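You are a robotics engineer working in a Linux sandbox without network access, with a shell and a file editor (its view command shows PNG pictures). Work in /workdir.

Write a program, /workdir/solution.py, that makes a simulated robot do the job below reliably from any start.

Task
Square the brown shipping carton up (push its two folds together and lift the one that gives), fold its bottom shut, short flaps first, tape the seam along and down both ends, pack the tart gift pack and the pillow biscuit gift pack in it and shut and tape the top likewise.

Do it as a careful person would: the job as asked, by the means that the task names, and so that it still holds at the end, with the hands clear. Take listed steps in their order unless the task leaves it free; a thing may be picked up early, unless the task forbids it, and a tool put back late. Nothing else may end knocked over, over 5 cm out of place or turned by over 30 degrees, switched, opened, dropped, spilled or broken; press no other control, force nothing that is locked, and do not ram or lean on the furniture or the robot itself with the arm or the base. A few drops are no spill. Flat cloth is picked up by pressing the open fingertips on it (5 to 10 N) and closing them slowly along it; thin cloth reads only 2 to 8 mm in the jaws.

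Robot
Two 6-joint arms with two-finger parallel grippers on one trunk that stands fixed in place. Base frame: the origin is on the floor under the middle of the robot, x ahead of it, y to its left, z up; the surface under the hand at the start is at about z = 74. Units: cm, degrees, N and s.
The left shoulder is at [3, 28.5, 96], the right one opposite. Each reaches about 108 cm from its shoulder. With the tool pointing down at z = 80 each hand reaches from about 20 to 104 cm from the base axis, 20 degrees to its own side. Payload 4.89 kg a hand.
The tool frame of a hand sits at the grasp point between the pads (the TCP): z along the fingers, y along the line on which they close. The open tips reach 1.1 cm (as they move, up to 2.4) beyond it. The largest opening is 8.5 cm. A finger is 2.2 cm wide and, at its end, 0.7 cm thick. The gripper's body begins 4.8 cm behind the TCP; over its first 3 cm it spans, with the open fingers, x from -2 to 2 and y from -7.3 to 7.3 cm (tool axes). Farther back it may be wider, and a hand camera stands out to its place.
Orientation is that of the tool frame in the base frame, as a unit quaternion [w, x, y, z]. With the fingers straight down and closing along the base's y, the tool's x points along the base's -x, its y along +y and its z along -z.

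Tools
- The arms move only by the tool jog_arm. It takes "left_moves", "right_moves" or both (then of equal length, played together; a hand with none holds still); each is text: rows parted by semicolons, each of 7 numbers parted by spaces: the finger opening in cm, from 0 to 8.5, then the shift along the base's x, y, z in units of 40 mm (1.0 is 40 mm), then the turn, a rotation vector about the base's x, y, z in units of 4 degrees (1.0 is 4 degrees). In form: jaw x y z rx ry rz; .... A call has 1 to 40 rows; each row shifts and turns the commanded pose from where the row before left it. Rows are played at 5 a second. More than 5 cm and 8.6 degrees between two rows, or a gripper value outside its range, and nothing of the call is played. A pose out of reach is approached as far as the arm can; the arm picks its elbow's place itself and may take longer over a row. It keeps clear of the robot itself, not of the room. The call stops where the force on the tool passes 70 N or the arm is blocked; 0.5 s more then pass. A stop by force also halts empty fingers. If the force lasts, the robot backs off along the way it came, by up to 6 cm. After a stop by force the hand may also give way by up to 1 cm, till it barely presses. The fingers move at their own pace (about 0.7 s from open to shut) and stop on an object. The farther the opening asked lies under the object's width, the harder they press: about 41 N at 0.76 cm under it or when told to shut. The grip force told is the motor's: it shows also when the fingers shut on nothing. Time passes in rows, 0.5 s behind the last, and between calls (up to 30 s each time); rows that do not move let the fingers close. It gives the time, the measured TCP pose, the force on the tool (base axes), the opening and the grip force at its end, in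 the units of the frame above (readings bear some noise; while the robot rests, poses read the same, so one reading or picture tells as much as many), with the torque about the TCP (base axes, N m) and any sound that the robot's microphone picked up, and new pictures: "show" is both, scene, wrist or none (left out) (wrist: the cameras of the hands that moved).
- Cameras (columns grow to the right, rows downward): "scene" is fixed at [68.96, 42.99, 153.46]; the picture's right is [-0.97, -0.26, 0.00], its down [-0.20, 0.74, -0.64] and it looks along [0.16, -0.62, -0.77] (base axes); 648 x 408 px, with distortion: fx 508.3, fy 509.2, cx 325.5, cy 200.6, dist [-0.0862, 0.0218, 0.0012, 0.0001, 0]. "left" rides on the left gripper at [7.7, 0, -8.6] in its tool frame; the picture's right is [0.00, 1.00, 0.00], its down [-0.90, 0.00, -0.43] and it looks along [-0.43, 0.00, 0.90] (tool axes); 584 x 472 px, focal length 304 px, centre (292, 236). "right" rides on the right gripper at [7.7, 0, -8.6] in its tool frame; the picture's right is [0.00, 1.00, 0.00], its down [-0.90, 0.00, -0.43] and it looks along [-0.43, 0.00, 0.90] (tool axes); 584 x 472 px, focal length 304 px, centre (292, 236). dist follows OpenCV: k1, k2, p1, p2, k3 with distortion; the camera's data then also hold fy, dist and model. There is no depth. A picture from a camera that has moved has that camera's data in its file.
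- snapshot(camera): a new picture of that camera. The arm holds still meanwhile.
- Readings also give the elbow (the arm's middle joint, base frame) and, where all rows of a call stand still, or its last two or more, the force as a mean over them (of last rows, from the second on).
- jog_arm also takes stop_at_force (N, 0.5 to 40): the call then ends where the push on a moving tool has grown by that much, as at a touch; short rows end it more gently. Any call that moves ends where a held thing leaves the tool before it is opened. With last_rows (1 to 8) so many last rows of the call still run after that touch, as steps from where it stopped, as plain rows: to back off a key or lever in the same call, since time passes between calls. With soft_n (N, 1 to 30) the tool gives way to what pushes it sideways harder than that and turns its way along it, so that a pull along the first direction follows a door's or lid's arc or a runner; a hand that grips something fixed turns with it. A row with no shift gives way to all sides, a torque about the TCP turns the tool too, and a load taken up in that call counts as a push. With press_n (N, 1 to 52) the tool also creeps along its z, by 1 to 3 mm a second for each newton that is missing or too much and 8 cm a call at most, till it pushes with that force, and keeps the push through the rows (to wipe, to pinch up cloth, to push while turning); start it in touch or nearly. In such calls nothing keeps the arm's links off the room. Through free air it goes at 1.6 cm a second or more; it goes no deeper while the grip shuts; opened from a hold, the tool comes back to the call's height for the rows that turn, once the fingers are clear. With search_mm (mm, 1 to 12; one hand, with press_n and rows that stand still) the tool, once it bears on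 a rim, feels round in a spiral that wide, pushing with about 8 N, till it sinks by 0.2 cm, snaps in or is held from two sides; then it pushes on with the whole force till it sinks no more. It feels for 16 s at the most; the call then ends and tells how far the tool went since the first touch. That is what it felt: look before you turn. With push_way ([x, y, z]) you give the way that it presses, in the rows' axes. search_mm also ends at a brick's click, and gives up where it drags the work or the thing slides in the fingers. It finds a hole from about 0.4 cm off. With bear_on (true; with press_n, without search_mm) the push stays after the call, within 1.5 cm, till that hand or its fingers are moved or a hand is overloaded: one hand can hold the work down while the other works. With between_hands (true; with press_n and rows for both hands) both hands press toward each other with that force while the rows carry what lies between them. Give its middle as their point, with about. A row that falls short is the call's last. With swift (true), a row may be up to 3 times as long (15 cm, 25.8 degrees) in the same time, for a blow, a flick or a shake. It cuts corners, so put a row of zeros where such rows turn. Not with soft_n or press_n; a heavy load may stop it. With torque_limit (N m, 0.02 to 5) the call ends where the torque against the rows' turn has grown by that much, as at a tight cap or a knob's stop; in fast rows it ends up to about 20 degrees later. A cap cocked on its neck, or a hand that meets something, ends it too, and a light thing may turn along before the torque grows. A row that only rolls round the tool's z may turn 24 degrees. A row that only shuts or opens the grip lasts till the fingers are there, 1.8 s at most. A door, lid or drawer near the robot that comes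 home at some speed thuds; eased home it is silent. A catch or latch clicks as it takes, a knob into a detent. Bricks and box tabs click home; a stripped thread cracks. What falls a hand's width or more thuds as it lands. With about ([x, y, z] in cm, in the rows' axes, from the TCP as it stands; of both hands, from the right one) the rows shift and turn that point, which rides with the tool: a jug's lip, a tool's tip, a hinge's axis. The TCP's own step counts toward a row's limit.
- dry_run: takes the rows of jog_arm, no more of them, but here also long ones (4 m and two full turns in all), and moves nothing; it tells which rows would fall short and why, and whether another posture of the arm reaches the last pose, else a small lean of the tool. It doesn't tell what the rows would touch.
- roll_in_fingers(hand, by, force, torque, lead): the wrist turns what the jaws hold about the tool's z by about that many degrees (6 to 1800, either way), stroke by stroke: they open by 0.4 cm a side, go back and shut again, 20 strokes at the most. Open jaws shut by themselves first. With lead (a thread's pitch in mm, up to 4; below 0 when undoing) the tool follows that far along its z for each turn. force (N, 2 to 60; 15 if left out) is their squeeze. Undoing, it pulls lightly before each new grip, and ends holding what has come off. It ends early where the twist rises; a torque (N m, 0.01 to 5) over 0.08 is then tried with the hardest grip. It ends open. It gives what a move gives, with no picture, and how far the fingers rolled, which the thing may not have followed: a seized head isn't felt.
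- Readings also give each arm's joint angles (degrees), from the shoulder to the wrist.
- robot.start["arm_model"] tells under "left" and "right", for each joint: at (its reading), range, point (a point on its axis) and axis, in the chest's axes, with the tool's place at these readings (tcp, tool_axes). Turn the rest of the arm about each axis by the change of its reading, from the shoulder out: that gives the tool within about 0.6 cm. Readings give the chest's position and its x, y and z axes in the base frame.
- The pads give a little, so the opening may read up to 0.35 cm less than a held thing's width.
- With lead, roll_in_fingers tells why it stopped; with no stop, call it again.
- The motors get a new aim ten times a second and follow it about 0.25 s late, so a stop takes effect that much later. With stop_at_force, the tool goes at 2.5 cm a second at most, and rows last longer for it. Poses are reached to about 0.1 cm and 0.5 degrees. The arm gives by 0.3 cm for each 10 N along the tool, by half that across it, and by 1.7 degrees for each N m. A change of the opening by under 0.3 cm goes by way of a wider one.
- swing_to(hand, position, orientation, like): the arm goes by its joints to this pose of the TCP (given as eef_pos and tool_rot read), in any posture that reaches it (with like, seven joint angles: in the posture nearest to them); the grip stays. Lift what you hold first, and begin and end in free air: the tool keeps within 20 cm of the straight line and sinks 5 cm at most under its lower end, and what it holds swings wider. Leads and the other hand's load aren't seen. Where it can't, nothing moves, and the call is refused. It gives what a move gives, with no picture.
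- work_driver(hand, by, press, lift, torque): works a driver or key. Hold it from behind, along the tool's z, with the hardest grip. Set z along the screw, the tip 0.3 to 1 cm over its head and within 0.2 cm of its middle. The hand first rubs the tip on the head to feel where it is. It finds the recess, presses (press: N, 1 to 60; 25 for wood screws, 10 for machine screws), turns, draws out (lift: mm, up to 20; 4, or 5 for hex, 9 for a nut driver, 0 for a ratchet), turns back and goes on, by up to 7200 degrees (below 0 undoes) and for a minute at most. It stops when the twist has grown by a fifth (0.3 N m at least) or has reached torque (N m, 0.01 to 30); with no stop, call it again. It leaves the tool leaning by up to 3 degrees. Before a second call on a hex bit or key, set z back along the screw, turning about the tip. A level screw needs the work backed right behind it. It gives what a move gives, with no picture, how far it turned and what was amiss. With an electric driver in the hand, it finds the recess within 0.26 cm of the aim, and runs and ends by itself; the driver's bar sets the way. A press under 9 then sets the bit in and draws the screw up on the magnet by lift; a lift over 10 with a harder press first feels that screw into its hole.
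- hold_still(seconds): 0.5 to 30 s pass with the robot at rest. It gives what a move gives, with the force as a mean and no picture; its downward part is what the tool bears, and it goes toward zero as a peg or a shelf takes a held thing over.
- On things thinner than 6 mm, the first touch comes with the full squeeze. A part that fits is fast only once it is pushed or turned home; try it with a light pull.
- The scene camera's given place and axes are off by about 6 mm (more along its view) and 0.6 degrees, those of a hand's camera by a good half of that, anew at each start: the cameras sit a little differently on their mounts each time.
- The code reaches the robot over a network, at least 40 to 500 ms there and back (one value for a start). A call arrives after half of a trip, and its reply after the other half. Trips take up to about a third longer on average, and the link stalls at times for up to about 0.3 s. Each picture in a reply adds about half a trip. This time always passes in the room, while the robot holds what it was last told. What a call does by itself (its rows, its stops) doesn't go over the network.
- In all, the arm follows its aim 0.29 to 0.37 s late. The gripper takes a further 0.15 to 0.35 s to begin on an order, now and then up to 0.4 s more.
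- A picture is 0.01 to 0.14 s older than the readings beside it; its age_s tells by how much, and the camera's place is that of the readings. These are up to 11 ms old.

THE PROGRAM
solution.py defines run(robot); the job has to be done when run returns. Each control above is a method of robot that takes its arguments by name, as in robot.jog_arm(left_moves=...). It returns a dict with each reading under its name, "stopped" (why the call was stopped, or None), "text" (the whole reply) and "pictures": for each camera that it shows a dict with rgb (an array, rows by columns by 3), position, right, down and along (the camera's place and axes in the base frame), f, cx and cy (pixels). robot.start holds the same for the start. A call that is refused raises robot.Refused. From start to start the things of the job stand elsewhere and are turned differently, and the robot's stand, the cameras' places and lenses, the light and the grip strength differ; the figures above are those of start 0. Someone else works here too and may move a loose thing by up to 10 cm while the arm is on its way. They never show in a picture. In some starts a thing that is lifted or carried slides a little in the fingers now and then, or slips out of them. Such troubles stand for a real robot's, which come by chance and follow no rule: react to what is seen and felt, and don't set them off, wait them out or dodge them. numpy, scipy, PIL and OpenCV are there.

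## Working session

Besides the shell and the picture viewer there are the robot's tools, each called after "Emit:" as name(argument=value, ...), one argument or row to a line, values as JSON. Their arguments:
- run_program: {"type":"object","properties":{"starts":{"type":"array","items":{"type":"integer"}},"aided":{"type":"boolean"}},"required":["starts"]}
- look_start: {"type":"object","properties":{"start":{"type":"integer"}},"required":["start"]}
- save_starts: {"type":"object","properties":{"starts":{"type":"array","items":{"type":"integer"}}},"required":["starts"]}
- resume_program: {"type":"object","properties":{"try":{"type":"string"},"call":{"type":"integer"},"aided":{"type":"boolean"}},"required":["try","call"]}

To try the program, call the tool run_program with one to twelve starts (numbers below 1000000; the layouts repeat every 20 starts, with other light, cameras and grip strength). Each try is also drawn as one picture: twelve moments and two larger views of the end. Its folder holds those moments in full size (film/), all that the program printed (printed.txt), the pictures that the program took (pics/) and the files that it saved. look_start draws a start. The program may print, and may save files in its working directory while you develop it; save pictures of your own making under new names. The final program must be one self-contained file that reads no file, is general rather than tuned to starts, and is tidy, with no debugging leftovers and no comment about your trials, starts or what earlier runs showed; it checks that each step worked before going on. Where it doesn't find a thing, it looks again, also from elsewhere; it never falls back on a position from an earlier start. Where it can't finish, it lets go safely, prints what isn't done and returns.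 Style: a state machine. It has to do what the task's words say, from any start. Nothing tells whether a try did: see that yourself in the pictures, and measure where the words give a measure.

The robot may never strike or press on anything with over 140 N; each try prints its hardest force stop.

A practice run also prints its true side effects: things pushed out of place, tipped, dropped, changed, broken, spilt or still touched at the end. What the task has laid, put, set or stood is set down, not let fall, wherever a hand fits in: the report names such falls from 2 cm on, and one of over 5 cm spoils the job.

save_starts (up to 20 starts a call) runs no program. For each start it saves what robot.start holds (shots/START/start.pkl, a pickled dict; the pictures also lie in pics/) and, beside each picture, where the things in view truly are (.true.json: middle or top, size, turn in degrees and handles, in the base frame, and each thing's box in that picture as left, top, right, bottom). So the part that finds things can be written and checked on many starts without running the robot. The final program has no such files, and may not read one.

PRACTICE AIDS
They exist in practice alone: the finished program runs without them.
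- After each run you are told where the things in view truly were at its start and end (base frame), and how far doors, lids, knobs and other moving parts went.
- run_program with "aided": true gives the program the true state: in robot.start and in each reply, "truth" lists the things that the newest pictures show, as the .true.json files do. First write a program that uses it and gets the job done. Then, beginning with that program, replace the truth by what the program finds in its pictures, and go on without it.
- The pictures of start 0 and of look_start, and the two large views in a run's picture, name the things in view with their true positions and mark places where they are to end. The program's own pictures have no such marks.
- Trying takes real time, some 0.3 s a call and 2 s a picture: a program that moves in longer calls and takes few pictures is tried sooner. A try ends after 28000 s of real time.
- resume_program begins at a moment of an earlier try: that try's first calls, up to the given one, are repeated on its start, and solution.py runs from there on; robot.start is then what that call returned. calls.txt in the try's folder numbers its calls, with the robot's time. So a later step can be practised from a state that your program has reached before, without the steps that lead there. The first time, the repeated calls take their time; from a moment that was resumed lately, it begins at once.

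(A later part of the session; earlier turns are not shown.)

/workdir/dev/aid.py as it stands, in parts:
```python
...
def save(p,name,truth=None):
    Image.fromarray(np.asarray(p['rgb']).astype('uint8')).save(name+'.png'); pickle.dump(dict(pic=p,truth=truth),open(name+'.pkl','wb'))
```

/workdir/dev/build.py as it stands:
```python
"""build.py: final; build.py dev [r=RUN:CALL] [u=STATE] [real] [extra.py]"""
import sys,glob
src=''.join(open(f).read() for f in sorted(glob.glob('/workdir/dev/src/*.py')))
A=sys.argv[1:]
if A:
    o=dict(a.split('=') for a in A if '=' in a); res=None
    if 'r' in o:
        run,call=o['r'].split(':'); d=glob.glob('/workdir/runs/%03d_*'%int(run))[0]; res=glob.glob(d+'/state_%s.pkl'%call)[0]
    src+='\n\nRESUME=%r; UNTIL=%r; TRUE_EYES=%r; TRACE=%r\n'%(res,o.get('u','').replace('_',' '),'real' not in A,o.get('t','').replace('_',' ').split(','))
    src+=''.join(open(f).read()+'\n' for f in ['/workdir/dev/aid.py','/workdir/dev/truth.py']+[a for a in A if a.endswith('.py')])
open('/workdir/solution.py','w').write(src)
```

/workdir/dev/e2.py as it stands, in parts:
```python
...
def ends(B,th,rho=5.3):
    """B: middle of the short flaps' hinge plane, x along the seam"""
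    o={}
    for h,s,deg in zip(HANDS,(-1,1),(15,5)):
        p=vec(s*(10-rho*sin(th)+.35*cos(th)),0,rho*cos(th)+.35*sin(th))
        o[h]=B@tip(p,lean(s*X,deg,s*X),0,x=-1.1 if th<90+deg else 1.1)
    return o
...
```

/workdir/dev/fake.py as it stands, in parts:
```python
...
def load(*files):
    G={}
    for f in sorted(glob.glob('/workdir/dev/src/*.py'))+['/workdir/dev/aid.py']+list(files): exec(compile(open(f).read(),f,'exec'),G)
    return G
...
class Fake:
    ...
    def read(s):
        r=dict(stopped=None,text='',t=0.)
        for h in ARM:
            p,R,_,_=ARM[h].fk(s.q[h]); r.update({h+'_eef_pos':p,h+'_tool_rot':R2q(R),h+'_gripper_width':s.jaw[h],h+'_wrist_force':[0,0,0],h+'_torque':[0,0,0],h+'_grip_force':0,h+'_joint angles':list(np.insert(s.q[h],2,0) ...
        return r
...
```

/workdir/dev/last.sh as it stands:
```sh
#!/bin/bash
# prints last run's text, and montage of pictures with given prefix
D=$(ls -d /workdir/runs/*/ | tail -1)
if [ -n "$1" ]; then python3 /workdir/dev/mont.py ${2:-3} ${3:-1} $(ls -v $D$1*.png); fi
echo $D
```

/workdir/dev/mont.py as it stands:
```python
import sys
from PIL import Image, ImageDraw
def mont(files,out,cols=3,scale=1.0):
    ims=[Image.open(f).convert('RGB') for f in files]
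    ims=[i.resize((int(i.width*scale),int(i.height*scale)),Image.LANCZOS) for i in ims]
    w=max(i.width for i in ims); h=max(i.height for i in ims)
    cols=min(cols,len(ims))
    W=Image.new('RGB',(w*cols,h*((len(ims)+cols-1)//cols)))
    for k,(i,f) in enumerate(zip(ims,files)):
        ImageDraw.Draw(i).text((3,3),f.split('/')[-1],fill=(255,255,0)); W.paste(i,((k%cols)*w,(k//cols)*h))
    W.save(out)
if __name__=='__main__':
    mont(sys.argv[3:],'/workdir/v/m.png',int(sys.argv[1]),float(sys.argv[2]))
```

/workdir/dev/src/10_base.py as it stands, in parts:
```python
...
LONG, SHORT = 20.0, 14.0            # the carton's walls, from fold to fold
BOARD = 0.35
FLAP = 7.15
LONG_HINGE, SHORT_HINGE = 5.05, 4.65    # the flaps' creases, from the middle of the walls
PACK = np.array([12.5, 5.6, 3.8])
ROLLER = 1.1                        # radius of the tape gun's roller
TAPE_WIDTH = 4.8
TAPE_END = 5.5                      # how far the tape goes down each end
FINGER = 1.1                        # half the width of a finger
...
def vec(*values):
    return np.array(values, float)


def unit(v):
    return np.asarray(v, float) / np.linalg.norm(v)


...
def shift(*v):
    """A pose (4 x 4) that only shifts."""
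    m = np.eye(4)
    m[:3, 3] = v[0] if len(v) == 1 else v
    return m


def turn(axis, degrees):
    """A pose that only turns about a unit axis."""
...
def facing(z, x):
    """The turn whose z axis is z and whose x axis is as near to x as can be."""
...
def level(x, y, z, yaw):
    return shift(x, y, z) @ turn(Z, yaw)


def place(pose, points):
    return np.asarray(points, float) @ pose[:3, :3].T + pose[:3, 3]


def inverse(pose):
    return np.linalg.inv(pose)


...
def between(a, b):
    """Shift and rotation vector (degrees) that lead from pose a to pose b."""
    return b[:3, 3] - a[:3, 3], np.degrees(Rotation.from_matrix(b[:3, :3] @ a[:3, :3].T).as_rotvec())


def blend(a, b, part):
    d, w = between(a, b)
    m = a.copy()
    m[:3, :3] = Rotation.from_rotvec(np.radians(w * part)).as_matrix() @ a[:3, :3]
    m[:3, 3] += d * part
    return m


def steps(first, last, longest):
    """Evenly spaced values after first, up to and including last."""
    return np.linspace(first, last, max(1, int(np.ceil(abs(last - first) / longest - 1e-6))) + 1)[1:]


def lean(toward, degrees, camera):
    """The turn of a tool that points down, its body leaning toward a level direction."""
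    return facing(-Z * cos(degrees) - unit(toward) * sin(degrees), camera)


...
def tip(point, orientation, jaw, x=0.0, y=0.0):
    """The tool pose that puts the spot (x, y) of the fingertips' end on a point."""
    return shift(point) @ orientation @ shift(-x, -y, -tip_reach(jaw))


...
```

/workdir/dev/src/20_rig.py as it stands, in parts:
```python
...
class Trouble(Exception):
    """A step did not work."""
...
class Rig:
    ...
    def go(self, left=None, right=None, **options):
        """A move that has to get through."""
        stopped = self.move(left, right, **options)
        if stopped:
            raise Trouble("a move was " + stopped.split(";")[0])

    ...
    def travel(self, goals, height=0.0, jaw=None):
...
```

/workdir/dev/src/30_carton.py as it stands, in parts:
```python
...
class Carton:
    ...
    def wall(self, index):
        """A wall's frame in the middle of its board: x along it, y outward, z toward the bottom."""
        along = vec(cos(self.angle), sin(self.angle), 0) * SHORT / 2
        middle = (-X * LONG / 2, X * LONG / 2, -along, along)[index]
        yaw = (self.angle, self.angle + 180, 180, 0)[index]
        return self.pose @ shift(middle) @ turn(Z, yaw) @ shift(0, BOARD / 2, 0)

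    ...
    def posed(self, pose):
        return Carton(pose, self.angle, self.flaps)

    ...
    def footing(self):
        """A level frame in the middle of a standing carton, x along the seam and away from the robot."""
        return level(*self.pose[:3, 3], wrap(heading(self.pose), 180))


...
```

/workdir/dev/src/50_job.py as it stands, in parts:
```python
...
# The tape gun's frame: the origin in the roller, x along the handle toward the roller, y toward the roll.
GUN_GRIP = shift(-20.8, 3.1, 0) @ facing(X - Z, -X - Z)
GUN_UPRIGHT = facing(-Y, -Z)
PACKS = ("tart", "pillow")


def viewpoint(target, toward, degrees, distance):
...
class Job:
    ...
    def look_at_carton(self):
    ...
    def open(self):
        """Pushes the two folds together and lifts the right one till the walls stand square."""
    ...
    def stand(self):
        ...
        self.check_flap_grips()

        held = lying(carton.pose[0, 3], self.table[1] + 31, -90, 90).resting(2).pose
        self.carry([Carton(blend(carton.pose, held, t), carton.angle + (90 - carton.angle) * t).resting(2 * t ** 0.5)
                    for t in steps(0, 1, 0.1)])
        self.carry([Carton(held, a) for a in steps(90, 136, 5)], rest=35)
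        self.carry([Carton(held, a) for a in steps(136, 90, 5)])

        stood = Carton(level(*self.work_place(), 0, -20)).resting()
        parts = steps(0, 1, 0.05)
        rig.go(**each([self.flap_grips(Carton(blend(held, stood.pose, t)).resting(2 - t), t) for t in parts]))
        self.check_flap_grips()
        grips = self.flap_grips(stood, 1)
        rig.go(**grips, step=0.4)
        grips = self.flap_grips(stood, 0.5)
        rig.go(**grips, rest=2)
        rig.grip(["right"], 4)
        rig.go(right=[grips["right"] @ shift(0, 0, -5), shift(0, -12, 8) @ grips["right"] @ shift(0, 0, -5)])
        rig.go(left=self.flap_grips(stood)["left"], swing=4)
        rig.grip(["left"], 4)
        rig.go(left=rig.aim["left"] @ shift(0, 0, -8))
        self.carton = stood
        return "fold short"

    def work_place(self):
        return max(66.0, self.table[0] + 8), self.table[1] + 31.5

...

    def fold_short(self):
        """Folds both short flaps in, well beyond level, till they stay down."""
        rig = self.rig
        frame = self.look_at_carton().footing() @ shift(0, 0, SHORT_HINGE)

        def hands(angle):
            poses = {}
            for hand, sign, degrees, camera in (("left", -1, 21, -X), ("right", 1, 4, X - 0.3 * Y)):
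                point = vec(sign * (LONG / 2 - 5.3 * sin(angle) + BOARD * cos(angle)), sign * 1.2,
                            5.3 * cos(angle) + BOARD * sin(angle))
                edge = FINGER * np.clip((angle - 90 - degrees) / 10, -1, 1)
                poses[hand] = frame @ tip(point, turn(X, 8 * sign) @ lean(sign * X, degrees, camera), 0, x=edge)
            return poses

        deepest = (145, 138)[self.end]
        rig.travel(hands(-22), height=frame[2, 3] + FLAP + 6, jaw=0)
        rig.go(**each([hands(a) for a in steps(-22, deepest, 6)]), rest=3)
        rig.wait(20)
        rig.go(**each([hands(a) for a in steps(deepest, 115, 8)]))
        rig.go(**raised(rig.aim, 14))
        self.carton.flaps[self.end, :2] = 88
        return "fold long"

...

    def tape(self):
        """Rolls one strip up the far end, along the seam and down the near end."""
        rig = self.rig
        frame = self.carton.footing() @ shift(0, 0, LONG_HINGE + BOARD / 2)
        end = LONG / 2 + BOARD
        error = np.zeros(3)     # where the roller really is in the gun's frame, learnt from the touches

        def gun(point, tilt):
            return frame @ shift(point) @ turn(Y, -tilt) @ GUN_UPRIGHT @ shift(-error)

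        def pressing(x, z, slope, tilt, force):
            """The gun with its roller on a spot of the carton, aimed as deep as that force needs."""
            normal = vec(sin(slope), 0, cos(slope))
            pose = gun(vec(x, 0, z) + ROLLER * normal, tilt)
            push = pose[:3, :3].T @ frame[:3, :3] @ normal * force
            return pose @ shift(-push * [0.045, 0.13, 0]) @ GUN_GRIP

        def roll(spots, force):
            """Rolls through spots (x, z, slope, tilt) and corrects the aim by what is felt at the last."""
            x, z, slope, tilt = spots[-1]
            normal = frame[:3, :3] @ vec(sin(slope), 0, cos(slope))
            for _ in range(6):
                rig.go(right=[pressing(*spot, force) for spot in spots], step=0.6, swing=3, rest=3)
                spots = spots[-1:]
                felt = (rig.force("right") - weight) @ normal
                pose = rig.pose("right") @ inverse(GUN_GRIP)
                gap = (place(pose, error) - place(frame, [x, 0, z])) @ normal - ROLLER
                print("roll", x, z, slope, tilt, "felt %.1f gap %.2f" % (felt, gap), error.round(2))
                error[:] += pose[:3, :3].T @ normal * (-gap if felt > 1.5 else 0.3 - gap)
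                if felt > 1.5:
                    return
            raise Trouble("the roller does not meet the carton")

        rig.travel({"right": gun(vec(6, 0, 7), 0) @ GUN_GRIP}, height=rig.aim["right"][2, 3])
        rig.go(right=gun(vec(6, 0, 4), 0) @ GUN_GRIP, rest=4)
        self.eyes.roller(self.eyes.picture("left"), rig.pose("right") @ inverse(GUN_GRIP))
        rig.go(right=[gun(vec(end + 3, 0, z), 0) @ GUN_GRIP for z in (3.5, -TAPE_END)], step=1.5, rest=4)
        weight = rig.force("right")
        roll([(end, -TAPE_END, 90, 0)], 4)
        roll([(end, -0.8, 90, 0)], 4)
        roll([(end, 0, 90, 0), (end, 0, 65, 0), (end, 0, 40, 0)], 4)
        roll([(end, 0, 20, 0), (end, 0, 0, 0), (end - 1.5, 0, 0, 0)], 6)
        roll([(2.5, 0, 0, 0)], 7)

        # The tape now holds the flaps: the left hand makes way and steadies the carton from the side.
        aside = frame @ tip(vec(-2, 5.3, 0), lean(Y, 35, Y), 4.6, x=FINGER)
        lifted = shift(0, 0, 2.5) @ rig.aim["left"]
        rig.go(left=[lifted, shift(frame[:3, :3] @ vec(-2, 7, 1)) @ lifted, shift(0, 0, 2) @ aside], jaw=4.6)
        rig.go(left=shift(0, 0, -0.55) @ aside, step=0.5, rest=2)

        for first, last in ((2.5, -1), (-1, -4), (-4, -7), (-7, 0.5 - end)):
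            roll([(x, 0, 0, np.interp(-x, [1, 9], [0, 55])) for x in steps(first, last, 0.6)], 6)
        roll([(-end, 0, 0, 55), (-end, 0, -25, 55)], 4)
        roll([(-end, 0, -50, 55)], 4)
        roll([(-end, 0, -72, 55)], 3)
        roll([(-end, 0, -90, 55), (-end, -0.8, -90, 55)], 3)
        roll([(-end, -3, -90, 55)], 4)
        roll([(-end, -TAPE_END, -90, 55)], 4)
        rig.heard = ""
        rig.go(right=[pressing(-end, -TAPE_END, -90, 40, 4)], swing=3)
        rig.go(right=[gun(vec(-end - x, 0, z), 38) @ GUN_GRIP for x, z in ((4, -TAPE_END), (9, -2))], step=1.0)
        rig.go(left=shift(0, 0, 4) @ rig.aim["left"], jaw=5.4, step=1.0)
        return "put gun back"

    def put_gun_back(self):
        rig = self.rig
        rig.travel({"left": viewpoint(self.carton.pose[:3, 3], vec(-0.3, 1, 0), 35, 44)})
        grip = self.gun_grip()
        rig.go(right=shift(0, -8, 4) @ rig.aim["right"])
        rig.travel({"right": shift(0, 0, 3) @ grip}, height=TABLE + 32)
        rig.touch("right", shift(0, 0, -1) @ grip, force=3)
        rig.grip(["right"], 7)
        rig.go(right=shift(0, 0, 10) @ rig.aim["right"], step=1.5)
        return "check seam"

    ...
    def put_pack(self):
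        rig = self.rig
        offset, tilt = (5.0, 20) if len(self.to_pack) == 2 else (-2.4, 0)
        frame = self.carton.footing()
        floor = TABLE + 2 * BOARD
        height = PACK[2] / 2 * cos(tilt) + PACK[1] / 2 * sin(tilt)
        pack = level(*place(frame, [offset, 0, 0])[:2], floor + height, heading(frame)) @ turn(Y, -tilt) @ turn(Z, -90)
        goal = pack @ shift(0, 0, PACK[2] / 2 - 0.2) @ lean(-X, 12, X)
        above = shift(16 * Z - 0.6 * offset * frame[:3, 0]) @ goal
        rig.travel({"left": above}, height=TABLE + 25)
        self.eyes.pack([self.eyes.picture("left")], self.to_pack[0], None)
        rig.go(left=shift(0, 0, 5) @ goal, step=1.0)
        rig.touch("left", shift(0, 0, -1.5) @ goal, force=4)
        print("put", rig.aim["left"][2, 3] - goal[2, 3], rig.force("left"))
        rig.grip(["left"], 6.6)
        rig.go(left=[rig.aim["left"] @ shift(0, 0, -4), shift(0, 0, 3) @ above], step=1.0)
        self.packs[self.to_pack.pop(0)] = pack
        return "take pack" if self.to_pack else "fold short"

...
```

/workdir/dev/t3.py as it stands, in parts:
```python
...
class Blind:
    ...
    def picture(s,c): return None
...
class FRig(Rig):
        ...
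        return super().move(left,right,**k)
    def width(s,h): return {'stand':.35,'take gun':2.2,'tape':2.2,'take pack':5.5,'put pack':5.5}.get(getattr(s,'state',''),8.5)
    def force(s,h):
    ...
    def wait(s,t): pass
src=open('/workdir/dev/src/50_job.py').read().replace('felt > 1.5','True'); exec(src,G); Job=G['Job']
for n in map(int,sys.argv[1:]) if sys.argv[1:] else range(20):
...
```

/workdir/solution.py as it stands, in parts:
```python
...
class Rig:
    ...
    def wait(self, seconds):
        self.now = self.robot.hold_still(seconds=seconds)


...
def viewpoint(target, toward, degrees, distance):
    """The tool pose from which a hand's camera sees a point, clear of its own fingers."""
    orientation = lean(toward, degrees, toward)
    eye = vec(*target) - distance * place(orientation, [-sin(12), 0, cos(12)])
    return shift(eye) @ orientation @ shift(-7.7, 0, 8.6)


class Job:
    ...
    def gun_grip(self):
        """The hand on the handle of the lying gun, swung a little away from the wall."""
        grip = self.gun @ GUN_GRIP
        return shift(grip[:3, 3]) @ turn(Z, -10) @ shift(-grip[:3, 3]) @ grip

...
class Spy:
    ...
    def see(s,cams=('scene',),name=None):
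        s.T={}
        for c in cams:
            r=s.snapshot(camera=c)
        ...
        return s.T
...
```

```bash
cd /workdir/dev && python3 - <<'E'
s=open('src/50_job.py').read()
a=s.index('    def tape(self):'); b=s.index('    def put_gun_back')
s=s[:a]+'''    def tape(self):
        """Rolls one strip up the far end, along the seam and down the near end."""
        rig = self.rig
        frame = self.carton.footing() @ shift(0, 0, LONG_HINGE + BOARD / 2)
        end = LONG / 2 + BOARD + ROLLER
        far, near = -30, 66     # the handle's tilt toward the robot at the two ends
        off = np.zeros(3)       # by how much the faces were felt elsewhere than they were seen

        def gun(x, z, tilt):
            return frame @ shift(vec(x, 0, z) + off) @ turn(Y, -tilt) @ GUN_UPRIGHT @ GUN_GRIP

        def pressing(x, z, tilt, push):
            """The hand aimed as far beyond a spot of the roller as the arm gives under a push."""
            pose = gun(x, z, tilt)
            force = frame[:3, :3] @ push
            lever = place(pose @ inverse(GUN_GRIP), [0, 0, 0]) - pose[:3, 3]
            return shift(0.03 * force + 3.6e-4 * np.cross(np.cross(lever, force), lever)) @ pose

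        def roll(spots, push):
            """Rolls through spots (x, z, tilt) and corrects the aim till the push is felt at the last."""
            way, force = unit(push), np.linalg.norm(push)
            for _ in range(7):
                rig.heard = ""
                rig.go(right=[pressing(*spot, push) for spot in spots], step=0.5, swing=3, rest=3)
                spots = spots[-1:]
                felt = (weight - rig.force("right")) @ frame[:3, :3] @ way
                give = np.linalg.norm(pressing(*spots[0], way)[:3, 3] - gun(*spots[0])[:3, 3])
                print("roll", np.round(spots[0], 1), "felt %.1f" % felt, off.round(2), rig.heard[7:], rig.width("right"), rig.now["right_torque"])
                off[:] += way * 0.7 * give * (force - felt)
                if felt > 0.8 * force:
                    return
            raise Trouble("the roller does not meet the carton")

        def along(first, last):
            return [(x, ROLLER, np.interp(-x, [-9, -3, 1, 9], [far, 0, 0, near])) for x in steps(first, last, 0.5)]

        rig.travel({"right": gun(6, 7, 0)}, height=rig.aim["right"][2, 3])
        rig.go(right=gun(6, 4, 0), rest=4)
        self.eyes.roller(self.eyes.picture("left"), rig.pose("right") @ inverse(GUN_GRIP))
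        rig.go(right=[gun(end + 1.5, 3.5, far), gun(end + 1.5, -TAPE_END, far)], step=1.5, rest=4)
        weight = rig.force("right")
        print("grip", rig.now["right_grip_force"])
        roll([(end, -TAPE_END, far)], -5.6 * X)
        roll([(end, -2.7, far)], -5.6 * X)
        roll([(end, -0.4, far)], -5.6 * X)
        rig.go(right=[gun(end + x, z, far) for x, z in ((0.2, -0.4), (0, 0.9), (-0.8, 1.6), (-1.8, 1.6))], step=0.5)
        roll([(9.9, ROLLER, far)], -7.5 * Z)
        for first, last in ((9.9, 7.5), (7.5, 5), (5, 2.5)):
            roll(along(first, last), -7.5 * Z)

        # The tape now holds the flaps: the left hand makes way and steadies the carton from the side.
        aside = frame @ tip(vec(-2, 5.3, 0), lean(Y, 35, Y), 4.6, x=FINGER)
        lifted = shift(0, 0, 2.5) @ rig.aim["left"]
        rig.go(left=[lifted, shift(frame[:3, :3] @ vec(-2, 7, 1)) @ lifted, shift(0, 0, 2) @ aside], jaw=4.6)
        rig.go(left=shift(0, 0, -0.55) @ aside, step=0.5, rest=2)

        for first, last in ((2.5, -1), (-1, -4), (-4, -7), (-7, -9.8)):
            roll(along(first, last), -7.5 * Z)
        rig.go(right=[gun(x - end, z, near) for x, z in ((1.8, 1.6), (0.6, 1.6), (-0.5, 0.8), (-0.6, -0.7))], step=0.5)
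        roll([(-end, -0.7, near)], 5.6 * X)
        roll([(-end, -2.8, near)], 5.6 * X)
        roll([(-end, -TAPE_END, near)], 5.6 * X)
        rig.go(right=gun(-end, -TAPE_END, 30), swing=3)
        rig.go(right=[gun(-end - x, z, 30) for x, z in ((4, -TAPE_END), (9, -2))], step=1.0)
        rig.go(left=shift(0, 0, 4) @ rig.aim["left"], jaw=5.4, step=1.0)
        return "put gun back"

'''+s[b:]
s=s.replace('shift(-20.8, 3.1, 0)','shift(-19.2, 3.1, 0)')
s=s.replace('''        self.carton = stood
        return "fold short"
''','''        self.carton = stood
        return "align"
''').replace('''        return "take pack" if self.to_pack else "fold short"''','''        return "take pack" if self.to_pack else "align"''')
s=s.replace('''    def fold_short(self):
        """Folds both short flaps in, well beyond level, till they stay down."""
        rig = self.rig
        frame = self.look_at_carton().footing() @ shift(0, 0, SHORT_HINGE)
''','''    def align(self):
        """Slides the standing carton, by its right long flap, to where the tape gun reaches both ends."""
        rig = self.rig
        carton = self.look_at_carton()
        frame = carton.footing()
        goal = level(*self.work_place(), frame[2, 3], SEAM)
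        d, w = between(frame, goal)
        if np.linalg.norm(d) < 1.5 and abs(w[2]) < 4:
            return "fold short"
        index = min((2, 3), key=lambda i: carton.wall(i)[:3, 1] @ frame[:3, 1])
        hinge = frame @ shift(place(inverse(frame), carton.wall(index)[:3, 3]) + LONG_HINGE * Z)
        bent = carton.flaps[self.end, index]
        grip = hinge @ turn(X, -bent) @ shift(0, 0, FLAP - 1.5) @ facing(-Z, -X)
        upright = hinge @ shift(0, 0, FLAP - 1.5) @ facing(-Z, -X)
        rig.travel({"right": grip @ shift(0, 0, -6)}, height=hinge[2, 3] + FLAP + 5, jaw=4)
        rig.go(right=grip, step=1.5)
        rig.grip(["right"], 0)
        if not 0.15 < rig.width("right") < 0.9:
            raise Trouble("the long flap is not in the fingers")
        rig.go(right=[blend(frame, goal, t) @ inverse(frame) @ upright for t in np.linspace(0, 1, 8)], step=1.0, swing=4, rest=2)
        rig.grip(["right"], 4)
        rig.go(right=shift(0, 0, 7) @ rig.aim["right"], jaw=4.6)
        self.carton = carton.posed(goal @ inverse(frame) @ carton.pose)
        return "align"

    def fold_short(self):
        """Folds both short flaps in, well beyond level, till they stay down."""
        rig = self.rig
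        frame = self.carton.footing() @ shift(0, 0, SHORT_HINGE)
''')
s=s.replace('''PACKS = ("tart", "pillow")
''','''PACKS = ("tart", "pillow")
SEAM = -29              # heading of the seam while it is taped
''')
s=s.replace('level(*self.work_place(), 0, -20)','level(*self.work_place(), 0, SEAM)')
open('src/50_job.py','w').write(s)
s=open('src/10_base.py').read()
s=s.replace('ROLLER = 1.1 ','ROLLER = 1.35').replace('TAPE_END = 5.5','TAPE_END = 5.0')
open('src/10_base.py','w').write(s)
s=open('t3.py').read()
s=s.replace("replace('felt > 1.5','True')","replace('felt > 0.8 * force','True').replace('(force - felt)','0')").replace("{'stand':.35,","{'stand':.35,'align':.35,")
open('t3.py','w').write(s)
E
(python3 t3.py 0 5 12 19 > /tmp/a.txt 2>&1 & python3 t3.py 2 11 15 > /tmp/b.txt 2>&1; wait); cat /tmp/a.txt /tmp/b.txt
```

```text
layout 0
   fold long0: arms -0.3(5/5)
   tape0: Rerr -9.4, Relbow 2.0
   fold long1: arms -0.3(5/5)
layout 5
   fold long0: arms -0.3(5/5)
   tape0: Rerr -14.3, Relbow 2.0
   put pack1: Lelbow 7.6
   fold long1: arms -0.3(5/5)
   tape1: Rerr -0.9, Relbow 2.0
layout 12
   open0: Rwall 0.7
   fold long0: arms -0.3(5/5)
   fold long1: arms -0.3(5/5)
layout 19
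   fold long0: arms -0.3(5/5)
   take pack1: Lleaf 0.8
   fold long1: arms -0.3(5/5)
layout 2
   stand0: Rtable 0.8
   fold long0: arms -0.3(5/5)
   fold long1: arms -0.3(5/5)
layout 11
   stand0: Rtable 0.8
   fold long0: arms -0.3(5/5)
   take pack1: Lleaf -2.1
   fold long1: arms -0.3(5/5)
layout 15
   stand0: Rtable 0.9
   fold long0: arms -0.3(5/5)
   take pack1: Lleaf -0.3
   fold long1: arms -0.3(5/5)
```

```bash
cd /workdir/dev && python3 - <<'E'
s=open('src/50_job.py').read()
s=s.replace('''        rig.travel({"right": gun(6, 7, 0)}, height=rig.aim["right"][2, 3])
        rig.go(right=gun(6, 4, 0), rest=4)
''','''        rig.travel({"right": gun(6, 6, 0)}, height=rig.aim["right"][2, 3])
        rig.go(right=gun(6, 4, 0), rest=4)
''')
s=s.replace('[gun(end + 1.5, 3.5, far), gun(end + 1.5, -TAPE_END, far)]','[gun(end + 1.2, 2.5, 0), gun(end + 1.5, -1, -10), gun(end + 1.2, -TAPE_END, far)]')
s=s.replace('''[gun(end + x, z, far) for x, z in ((0.2, -0.4), (0, 0.9), (-0.8, 1.6), (-1.8, 1.6))], step=0.5)
        roll([(9.9, ROLLER, far)], -7.5 * Z)''','''[gun(end + x, z, far + 10 * (z + 0.4)) for x, z in ((0.2, -0.4), (0, 0.9), (-0.8, 1.6), (-1.8, 1.6))], step=0.5)
        roll([(9.9, ROLLER, -10)], -7.5 * Z)''').replace('[-9, -3, 1, 9], [far, 0, 0, near]','[-9, 1, 9], [-10, 0, near]')
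open('src/50_job.py','w').write(s)
E
(python3 t3.py 0  > /tmp/a.txt 2>&1 & python3 t3.py 5 > /tmp/b.txt 2>&1; wait); cat /tmp/a.txt /tmp/b.txt; python3 build.py dev
```

```text
layout 0
   fold long0: arms -0.3(5/5)
   fold long1: arms -0.3(5/5)
layout 5
   fold long0: arms -0.3(5/5)
   tape0: Relbow 6.1
   put pack1: Lelbow 7.6
   fold long1: arms -0.3(5/5)
```

Emit:
run_program(
  starts=[0,11],
  aided=true,
)

```text
start 0: the program crashed; ended at 4 s after 5 calls; force stops 0; side effects: none; picture: runs/021_start0/film.png
truly, at the start (base frame, cm): brown shipping carton middle [89.2, -16.5, 74.2], turned -124.0 degrees; tart gift pack middle [71.5, 0.3, 75.9], turned 172.0 degrees; brown shipping carton inside top [85.5, -14.0, 81.3], turned -124.0 degrees; pillow biscuit gift pack middle [93.7, 0.8, 75.9], turned -11.0 degrees; brown shipping carton right bottom flap middle [72.9, -26.0, 74.4], turned to -0.0 degrees (shut 90.0, open 0.0); brown shipping carton back bottom flap middle [74.2, -23.3, 75.1], turned to 0.0 degrees (shut 90.0, open 0.0); brown shipping carton right wall middle [79.7, -30.6, 74.4], turned to 2.0 degrees (shut 90.0, open 0.0); brown shipping carton back wall middle [81.4, -28.1, 75.1], turned to 178.0 degrees (shut 90.0, open 0.0); blue tape gun middle [79.3, -49.5, 76.9], turned 2.0 degrees; brown shipping carton back top flap middle [88.6, -32.9, 75.1], turned to 0.0 degrees (shut 90.0, open 0.0); brown shipping carton front bottom flap middle [82.0, -11.7, 74.2], turned to 0.0 degrees (shut 90.0, open 0.0); brown shipping carton left bottom flap middle [84.1, -9.4, 74.8], turned to 0.0 degrees (shut 90.0, open 0.0)
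truly, at the end (base frame, cm): brown shipping carton middle [89.2, -16.5, 74.2], turned -124.0 degrees; tart gift pack middle [71.5, 0.3, 75.9], turned 172.0 degrees; brown shipping carton inside top [85.5, -14.0, 81.3], turned -124.0 degrees; pillow biscuit gift pack middle [93.7, 0.8, 75.9], turned -11.0 degrees
truly, parts that move: brown shipping carton right bottom flap turns from 90 (shut) to 0 (open) degrees: -0 at the start, -0 to -0 on the way, -0 at the end; brown shipping carton back bottom flap turns from 90 (shut) to 0 (open) degrees: 0 at the start, 0 to 0 on the way, 0 at the end; brown shipping carton right wall turns from 90 (shut) to 0 (open) degrees: 2 at the start, 2 to 2 on the way, 2 at the end; brown shipping carton back wall turns from 90 (shut) to 0 (open) degrees: 178 at the start, 178 to 178 on the way, 178 at the end; brown shipping carton back top flap turns from 90 (shut) to 0 (open) degrees: 0 at the start, 0 to 0 on the way, 0 at the end; brown shipping carton front bottom flap turns from 90 (shut) to 0 (open) degrees: 0 at the start, 0 to 0 on the way, 0 at the end; brown shipping carton left bottom flap turns from 90 (shut) to 0 (open) degrees: 0 at the start, 0 to 0 on the way, 0 at the end
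== survey @0 t0
Traceback (most recent call last):
  File "solution.py", line 1009, in run
    try: state=getattr(job,state.replace(' ','_'))()
               ~~~~~~~~~~~~~~~~~~~~~~~~~~~~~~~~~~~^^
  File "solution.py", line 400, in survey
    self.table, self.gun, self.carton, self.packs = self.eyes.everything(pictures)
                                                    ~~~~~~~~~~~~~~~~~~~~^^^^^^^^^^
  File "solution.py", line 979, in everything
    s.keep('all',pictures); g=s.thing('blue tape gun')
                              ~~~~~~~^^^^^^^^^^^^^^^^^
  File "solution.py", line 967, in thing
    t=s.robot.T[n]; return level(*t['centre'],t['yaw'])
      ~~~~~~~~~^^^
KeyError: 'blue tape gun'

start 11: the program ran to its end; ended at 257 s after 87 calls; force stops 0; side effects: parcel back bottom is still touched; parcel front bottom is still touched; parcel gun is still touched; picture: runs/021_start11/film.png
truly, at the start (base frame, cm): brown shipping carton middle [60.9, -6.2, 74.2], turned -71.0 degrees; tart gift pack middle [59.3, 15.3, 75.9], turned 84.0 degrees; brown shipping carton inside top [56.6, -7.6, 81.3], turned -71.0 degrees; pillow biscuit gift pack middle [83.4, 13.9, 75.9], turned 75.0 degrees; brown shipping carton back wall middle [65.3, -19.4, 75.1], turned to 178.0 degrees (shut 90.0, open 0.0); brown shipping carton back bottom flap middle [57.1, -22.2, 75.1], turned to 0.0 degrees (shut 90.0, open 0.0); brown shipping carton back top flap middle [73.5, -16.7, 75.1], turned to 0.0 degrees (shut 90.0, open 0.0); blue tape gun middle [64.3, -39.5, 76.9], turned 2.0 degrees; brown shipping carton front bottom flap middle [52.7, -8.9, 74.2], turned to 0.0 degrees (shut 90.0, open 0.0); brown shipping carton left wall middle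 [59.9, -3.3, 74.8], turned to 2.0 degrees (shut 90.0, open 0.0); brown shipping carton left bottom flap middle [52.1, -6.0, 74.8], turned to 0.0 degrees (shut 90.0, open 0.0); brown shipping carton front top flap middle [69.0, -3.4, 74.2], turned to 0.0 degrees (shut 90.0, open 0.0); brown shipping carton left top flap middle [67.7, -0.7, 74.8], turned to 0.0 degrees (shut 90.0, open 0.0); carton leaflet middle [99.6, -18.2, 87.3], turned -79.0 degrees
truly, at the end (base frame, cm): brown shipping carton middle [64.4, -13.6, 86.1], turned -22.0 degrees; tart gift pack middle [59.3, 15.3, 75.9], turned 84.0 degrees; brown shipping carton inside top [67.1, -6.9, 90.6], turned -22.0 degrees; pillow biscuit gift pack middle [83.4, 13.9, 75.9], turned 75.0 degrees; brown shipping carton left bottom flap middle [60.7, -4.1, 90.8], turned to 90.0 degrees (shut 90.0, open 0.0); brown shipping carton front bottom flap middle [65.7, -10.3, 91.2], turned to 90.3 degrees (shut 90.0, open 0.0); brown shipping carton back bottom flap middle [67.9, -3.4, 91.2], turned to 90.3 degrees (shut 90.0, open 0.0); brown shipping carton left wall middle [57.4, -2.9, 86.1], turned to 92.6 degrees (shut 90.0, open 0.0); blue tape gun middle [83.0, -15.4, 102.2], turned 126.0 degrees; brown shipping carton back wall middle [69.2, 0.0, 86.1], turned to 87.4 degrees (shut 90.0, open 0.0); brown shipping carton right bottom flap middle [72.8, -9.5, 90.8], turned to 90.0 degrees (shut 90.0, open 0.0); brown shipping carton left top flap middle [57.4, -2.9, 77.9], turned to 0.0 degrees (shut 90.0, open 0.0); brown shipping carton right wall middle [76.2, -10.7, 86.1], turned to 92.6 degrees (shut 90.0, open 0.0); carton leaflet middle [99.6, -18.2, 87.3], turned -79.0 degrees
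truly, parts that move: brown shipping carton back wall turns from 90 (shut) to 0 (open) degrees: 178 at the start, 45.3 to 178 on the way, 87.4 at the end; brown shipping carton back bottom flap turns from 90 (shut) to 0 (open) degrees: 0 at the start, -4.4 to 90.3 on the way, 90.3 at the end; brown shipping carton back top flap turns from 90 (shut) to 0 (open) degrees: 0 at the start, -1.3 to 2.5 on the way, -1.2 at the end; brown shipping carton front bottom flap turns from 90 (shut) to 0 (open) degrees: 0 at the start, -1.2 to 90.3 on the way, 90.3 at the end; brown shipping carton left wall turns from 90 (shut) to 0 (open) degrees: 2 at the start, 2 to 134.7 on the way, 92.6 at the end; brown shipping carton left bottom flap turns from 90 (shut) to 0 (open) degrees: 0 at the start, -28.8 to 143.7 on the way, 90 at the end; brown shipping carton front top flap turns from 90 (shut) to 0 (open) degrees: 0 at the start, -1.3 to 4.2 on the way, 3.9 at the end; brown shipping carton left top flap turns from 90 (shut) to 0 (open) degrees: 0 at the start, 0 to 0 on the way, 0 at the end
== survey @0 t0
#4 see [ 63.1 -12.8  74.7] x [ 0.32 -0.95  0.  ] z [-0.95 -0.32  0.  ] a2 [[0, 0, 0, 0], [0, 0, 0, 0]]
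== lay out @4 t3
#7 see [ 63.1 -12.8  74.7] x [ 0.32 -0.95  0.  ] z [-0.95 -0.32 -0.  ] a2 [[0, 0, 0, 0], [0, 0, 0, 0]]
#16 see [ 54.2 -15.3  74.7] x [ 0.01 -1.    0.  ] z [-1.   -0.01 -0.  ] a2 [[0, 0, 0, 0], [0, 0, 0, 0]]
== open @16 t33
== stand @27 t72
#30 see [ 69.  -12.7  79.3] x [ 0.01 -1.   -0.  ] z [-1.   -0.01  0.  ] a45 [[0, 0, 0, 0], [0, 0, 0, 0]]
== align @45 t126
#48 see [66.7 -8.3 86.1] x [ 0.87 -0.49 -0.  ] z [ 0. -0.  1.] a88 [[-8, 10, 0, -1], [0, 0, 0, 0]]
== fold short @48 t132
== fold long @53 t170
#56 see [66.9 -8.3 86.1] x [ 0.89 -0.46 -0.  ] z [ 0. -0.  1.] a91 [[87, 85, -1, -1], [0, 0, 0, 0]]
== take gun @62 t197
== tape @69 t215
grip 21.2
roll [ 11.7  -5.  -30. ] felt 5.6 [0. 0. 0.]  2.22 [-0.38, -0.93, -0.13]
  !75  heard: rip
roll [ 11.7  -2.7 -30. ] felt 4.9 [-0.  0.  0.] rip 2.22 [-0.39, -0.92, -0.19]
  !76  heard: rip
roll [ 11.7  -0.4 -30. ] felt 4.9 [-0.06  0.    0.  ] rip 2.22 [-0.44, -0.93, -0.08]
  !77  heard: rip
roll [  9.9   1.4 -10. ] felt 0.7 [-0.13  0.    0.  ]  2.32 [-0.35, -0.85, -0.04]
roll [  9.9   1.4 -10. ] felt 0.6 [-0.13  0.   -0.29]  2.32 [-0.3, -0.78, 0.01]
roll [  9.9   1.4 -10. ] felt 0.6 [-0.13  0.   -0.59]  2.32 [-0.32, -0.85, -0.08]
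roll [  9.9   1.4 -10. ] felt 0.4 [-0.13  0.   -0.88]  2.32 [-0.33, -0.88, -0.03]
  !82  heard: rip
roll [  9.9   1.4 -10. ] felt 0.7 [-0.13  0.   -1.19] rip 2.32 [-0.3, -0.81, -0.04]
roll [  9.9   1.4 -10. ] felt 0.4 [-0.13  0.   -1.48]  2.32 [-0.31, -0.83, -0.03]
roll [  9.9   1.4 -10. ] felt 0.7 [-0.13  0.   -1.79]  2.32 [-0.34, -0.75, -0.02]
TROUBLE the roller does not meet the carton
#84  t=255 L p[62.  -5.6 93.8] F[-1.7  1.9 10. ] T[ 0.06  0.07 -0.05] w4.08 R p[ 81.8 -15.7 109. ] F[ 3.2 -1.1 -3.5] T[-0.34 -0.75 -0.02] w2.32
#87 end: ang [92.6] Bb=90 Fb=90 Lb=90 Rb=90 K [66.8 -6.8 86.1] x[ 0.92 -0.38 -0.  ] z[-0. -0.  1.]
```

```bash
cd /workdir/dev && cat > /tmp/q.py <<'E'
import sys; sys.path.insert(0,'/workdir/dev')
from fake import *
G=load(); globals().update({k:v for k,v in G.items() if not k.startswith('__')})
E
python3 - <<'E'
exec(open('/tmp/q.py').read())
import glob
R='/workdir/runs/021_start11/'
for f in sorted(glob.glob(R+'see_06*')+glob.glob(R+'see_07*')):
    d=pickle.load(open(f,'rb')); p=d['pictures'][0]
    for t in p['truth']:
        if 'gun' in t['name']: print(f[-18:],t['centre'],t['yaw'],t['tilt'],place(inverse(p['tools']['right']@inverse(GUN_GRIP)),t['centre'])-[-13.95,4.9,0])
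d=pickle.load(open('/workdir/runs/021_start0/see_004_all.pkl','rb'))
for p in d['pictures']: Image.fromarray(np.asarray(p['rgb']).astype('uint8')).save('/tmp/s_%s.png'%p['name'])
d=pickle.load(open(R+'see_072_roller.pkl','rb')); Image.fromarray(np.asarray(d['pictures'][0]['rgb']).astype('uint8')).save('/tmp/roller.png')
E
python3 mont.py 3 .8 /tmp/s_left.png /tmp/s_right.png /tmp/s_scene.png /tmp/roller.png ../runs/021_start11/trouble_r.png ../runs/021_start11/trouble_s.png
```

```text
11/see_064_gun.pkl [64.3, -39.5, 76.9] 2.0 0 [ 13.09  -1.08 -19.24]
11/see_066_gun.pkl [64.3, -39.5, 76.9] 2.0 0 [-0.75  1.01 -7.12]
see_072_roller.pkl [77.0, -12.2, 109.2] 63.0 95 [ 0.11 -0.1  -1.  ]
```

View /workdir/v/m.png

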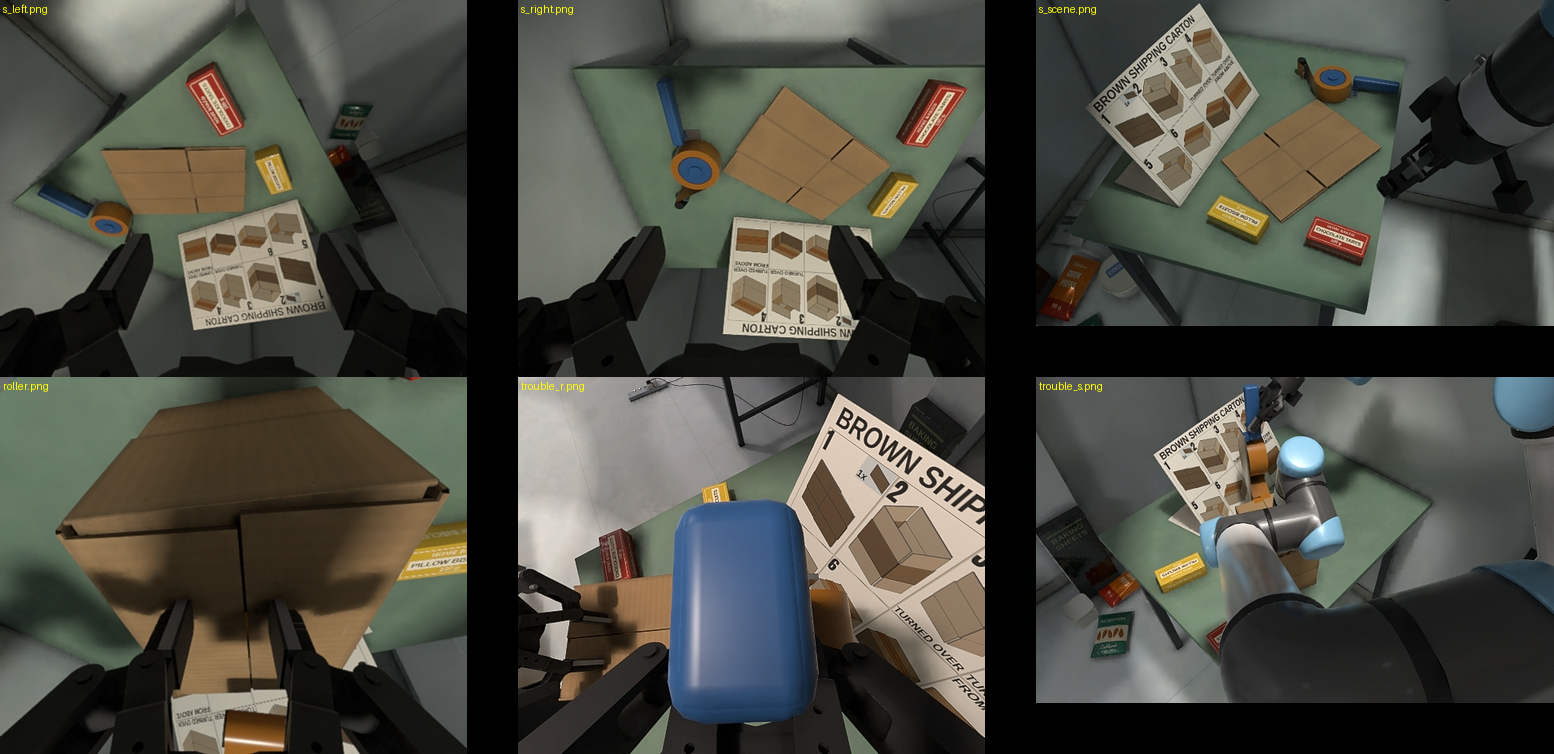

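```bash
cd /workdir/dev && cat > x2.py <<'E'
def inhand(self,tag,name=None):
    rig=self.rig; r=rig.robot; T=r.see(('right',),name)
    if 'blue tape gun' not in T: T=r.see(('scene','left'))
    t=T.get('blue tape gun'); G=inverse(rig.pose('right')@inverse(GUN_GRIP))
    if t: 
        c=place(G,t['centre'])-[-13.95,4.9,0]; h=place(G,t['handles'][0])-[-23.2,3.1,0]
        print(tag,'c',c.round(2),'h',h.round(2),'roller',(c+(c-h)*1.5).round(1),'w',rig.width('right'),'F',rig.force('right').round(1),'T',rig.now['right_torque'])
    else: print(tag,'unseen')
def take_gun(self):
    rig=self.rig
    rig.travel({"right": viewpoint(place(self.gun, [-14, 4, 0]), vec(-1, 0.25, 0), 8, 36)}, height=rig.aim["right"][2, 3], jaw=7)
    frame=self.carton.footing() @ shift(0, 0, LONG_HINGE + BOARD / 2)
    grip=self.gun_grip()
    rig.travel({"right": shift(0, 0, 7) @ grip})
    rig.go(right=grip, step=1.5,rest=2); inhand(self,'down','h0')
    rig.grip(["right"], 0, rest=8); inhand(self,'shut','h1')
    rig.go(right=shift(0, 0, 3) @ grip); inhand(self,'lift','h2')
    rig.go(right=shift(-3, 6, 22) @ grip); inhand(self,'high','h3')
    rig.wait(5); inhand(self,'wait')
    rig.travel({"right": frame@shift(6,6,0)[...]@GUN_UPRIGHT@GUN_GRIP if 0 else frame@shift(6,0,6)@GUN_UPRIGHT@GUN_GRIP}, height=rig.aim["right"][2, 3]); inhand(self,'upright','h4')
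    rig.wait(10); inhand(self,'wait')
Job.take_gun=take_gun
E
python3 build.py dev r=21:62 x2.py; ls ../runs/021_start11/state*; grep -n "^RESUME" ../solution.py
```

```text
../runs/021_start11/state_16.pkl
../runs/021_start11/state_27.pkl
../runs/021_start11/state_4.pkl
../runs/021_start11/state_45.pkl
../runs/021_start11/state_48.pkl
../runs/021_start11/state_53.pkl
../runs/021_start11/state_62.pkl
../runs/021_start11/state_69.pkl
884:RESUME='/workdir/runs/021_start11/state_62.pkl'; UNTIL=''; TRUE_EYES=True; TRACE=['']
```

Emit:
resume_program(
  try="021_start11",
  call=62,
  aided=true,
)

```text
start 11: the program ran to its end; ended at 239 s after 16 calls; force stops 0; side effects: parcel back bottom is still touched; parcel front bottom is still touched; parcel gun is still touched; picture: runs/022_start11/film.png
truly, at the start (base frame, cm): brown shipping carton middle [60.9, -6.2, 74.2], turned -71.0 degrees; tart gift pack middle [59.3, 15.3, 75.9], turned 84.0 degrees; brown shipping carton inside top [56.6, -7.6, 81.3], turned -71.0 degrees; pillow biscuit gift pack middle [83.4, 13.9, 75.9], turned 75.0 degrees; brown shipping carton back wall middle [65.3, -19.4, 75.1], turned to 178.0 degrees (shut 90.0, open 0.0); brown shipping carton back bottom flap middle [57.1, -22.2, 75.1], turned to 0.0 degrees (shut 90.0, open 0.0); brown shipping carton back top flap middle [73.5, -16.7, 75.1], turned to 0.0 degrees (shut 90.0, open 0.0); blue tape gun middle [64.3, -39.5, 76.9], turned 2.0 degrees; brown shipping carton front bottom flap middle [52.7, -8.9, 74.2], turned to 0.0 degrees (shut 90.0, open 0.0); brown shipping carton left wall middle [59.9, -3.3, 74.8], turned to 2.0 degrees (shut 90.0, open 0.0); brown shipping carton left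 bottom flap middle [52.1, -6.0, 74.8], turned to 0.0 degrees (shut 90.0, open 0.0); brown shipping carton front top flap middle [69.0, -3.4, 74.2], turned to 0.0 degrees (shut 90.0, open 0.0); brown shipping carton left top flap middle [67.7, -0.7, 74.8], turned to 0.0 degrees (shut 90.0, open 0.0); carton leaflet middle [99.6, -18.2, 87.3], turned -79.0 degrees
truly, at the end (base frame, cm): brown shipping carton middle [64.6, -13.4, 86.1], turned -15.0 degrees; tart gift pack middle [59.3, 15.3, 75.9], turned 84.0 degrees; pillow biscuit gift pack middle [83.4, 13.9, 75.9], turned 75.0 degrees; brown shipping carton left bottom flap middle [59.8, -4.6, 90.8], turned to 90.0 degrees (shut 90.0, open 0.0); brown shipping carton back bottom flap middle [66.9, -2.9, 91.2], turned to 90.3 degrees (shut 90.0, open 0.0); brown shipping carton front bottom flap middle [65.5, -10.0, 91.3], turned to 88.6 degrees (shut 90.0, open 0.0); blue tape gun middle [77.0, -12.3, 111.0], turned 67.0 degrees; brown shipping carton left wall middle [56.4, -3.8, 86.1], turned to 91.6 degrees (shut 90.0, open 0.0); brown shipping carton right bottom flap middle [72.6, -8.2, 90.8], turned to 90.0 degrees (shut 90.0, open 0.0); brown shipping carton back wall middle [67.9, 0.6, 86.1], turned to 88.4 degrees (shut 90.0, open 0.0); brown shipping carton left top flap middle [56.4, -3.8, 77.9], turned to 0.0 degrees (shut 90.0, open 0.0); brown shipping carton front top flap middle [64.6, -13.2, 77.5], turned to 4.0 degrees (shut 90.0, open 0.0); brown shipping carton back top flap middle [67.9, 0.7, 77.5], turned to -1.4 degrees (shut 90.0, open 0.0); carton leaflet middle [99.6, -18.2, 87.3], turned -79.0 degrees
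truly, parts that move: brown shipping carton back wall turns from 90 (shut) to 0 (open) degrees: 178 at the start, 45 to 178 on the way, 88.4 at the end; brown shipping carton back bottom flap turns from 90 (shut) to 0 (open) degrees: 0 at the start, -4.5 to 90.3 on the way, 90.3 at the end; brown shipping carton back top flap turns from 90 (shut) to 0 (open) degrees: 0 at the start, -1.4 to 2.4 on the way, -1.4 at the end; brown shipping carton front bottom flap turns from 90 (shut) to 0 (open) degrees: 0 at the start, -1.5 to 88.6 on the way, 88.6 at the end; brown shipping carton left wall turns from 90 (shut) to 0 (open) degrees: 2 at the start, 2 to 135 on the way, 91.6 at the end; brown shipping carton left bottom flap turns from 90 (shut) to 0 (open) degrees: 0 at the start, -28.9 to 141.7 on the way, 90 at the end; brown shipping carton front top flap turns from 90 (shut) to 0 (open) degrees: 0 at the start, -1.2 to 4.1 on the way, 4 at the end; brown shipping carton left top flap turns from 90 (shut) to 0 (open) degrees: 0 at the start, 0 to 0 on the way, 0 at the end
== take gun @62 t193
down c [-0.46  0.85 -0.23] h [-0.02 -0.72 -0.15] roller [-1.1  3.2 -0.4] w 7.03 F [0.  0.1 0. ] T [0.0, 0.02, 0.0]
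shut c [-0.1  -0.02 -0.32] h [-0.2   0.05 -0.21] roller [ 0.  -0.1 -0.5] w 2.19 F [ 0.5 -0.1  2.2] T [-0.01, -0.06, -0.04]
lift c [-0.05 -0.05 -0.41] h [-0.15  0.03 -0.03] roller [ 0.1 -0.2 -1. ] w 2.19 F [ 0.6  0.6 -4.2] T [-0.04, 0.34, -0.04]
high c [-0.07  0.02 -0.48] h [-0.15 -0.01 -0.01] roller [ 0.1  0.1 -1.2] w 2.19 F [ 0.3  0.1 -4.6] T [-0.01, 0.33, -0.01]
wait c [-0.06 -0.11 -0.47] h [-0.16 -0.01 -0.  ] roller [ 0.1 -0.3 -1.2] w 2.19 F [-0.1  0.1 -4. ] T [-0.06, 0.31, -0.01]
upright c [ 0.15 -0.11 -0.9 ] h [-0.    0.04 -0.14] roller [ 0.4 -0.3 -2. ] w 2.19 F [ 0.2  0.7 -4.2] T [0.03, 0.12, 0.0]
wait c [ 0.12 -0.08 -0.89] h [-0.01  0.02 -0.08] roller [ 0.3 -0.2 -2.1] w 2.19 F [-0.   0.  -4.1] T [0.0, 0.09, 0.03]
```

```bash
cd /workdir && dev/last.sh h 3 .7
```

```text
/workdir/runs/022_start11/
```

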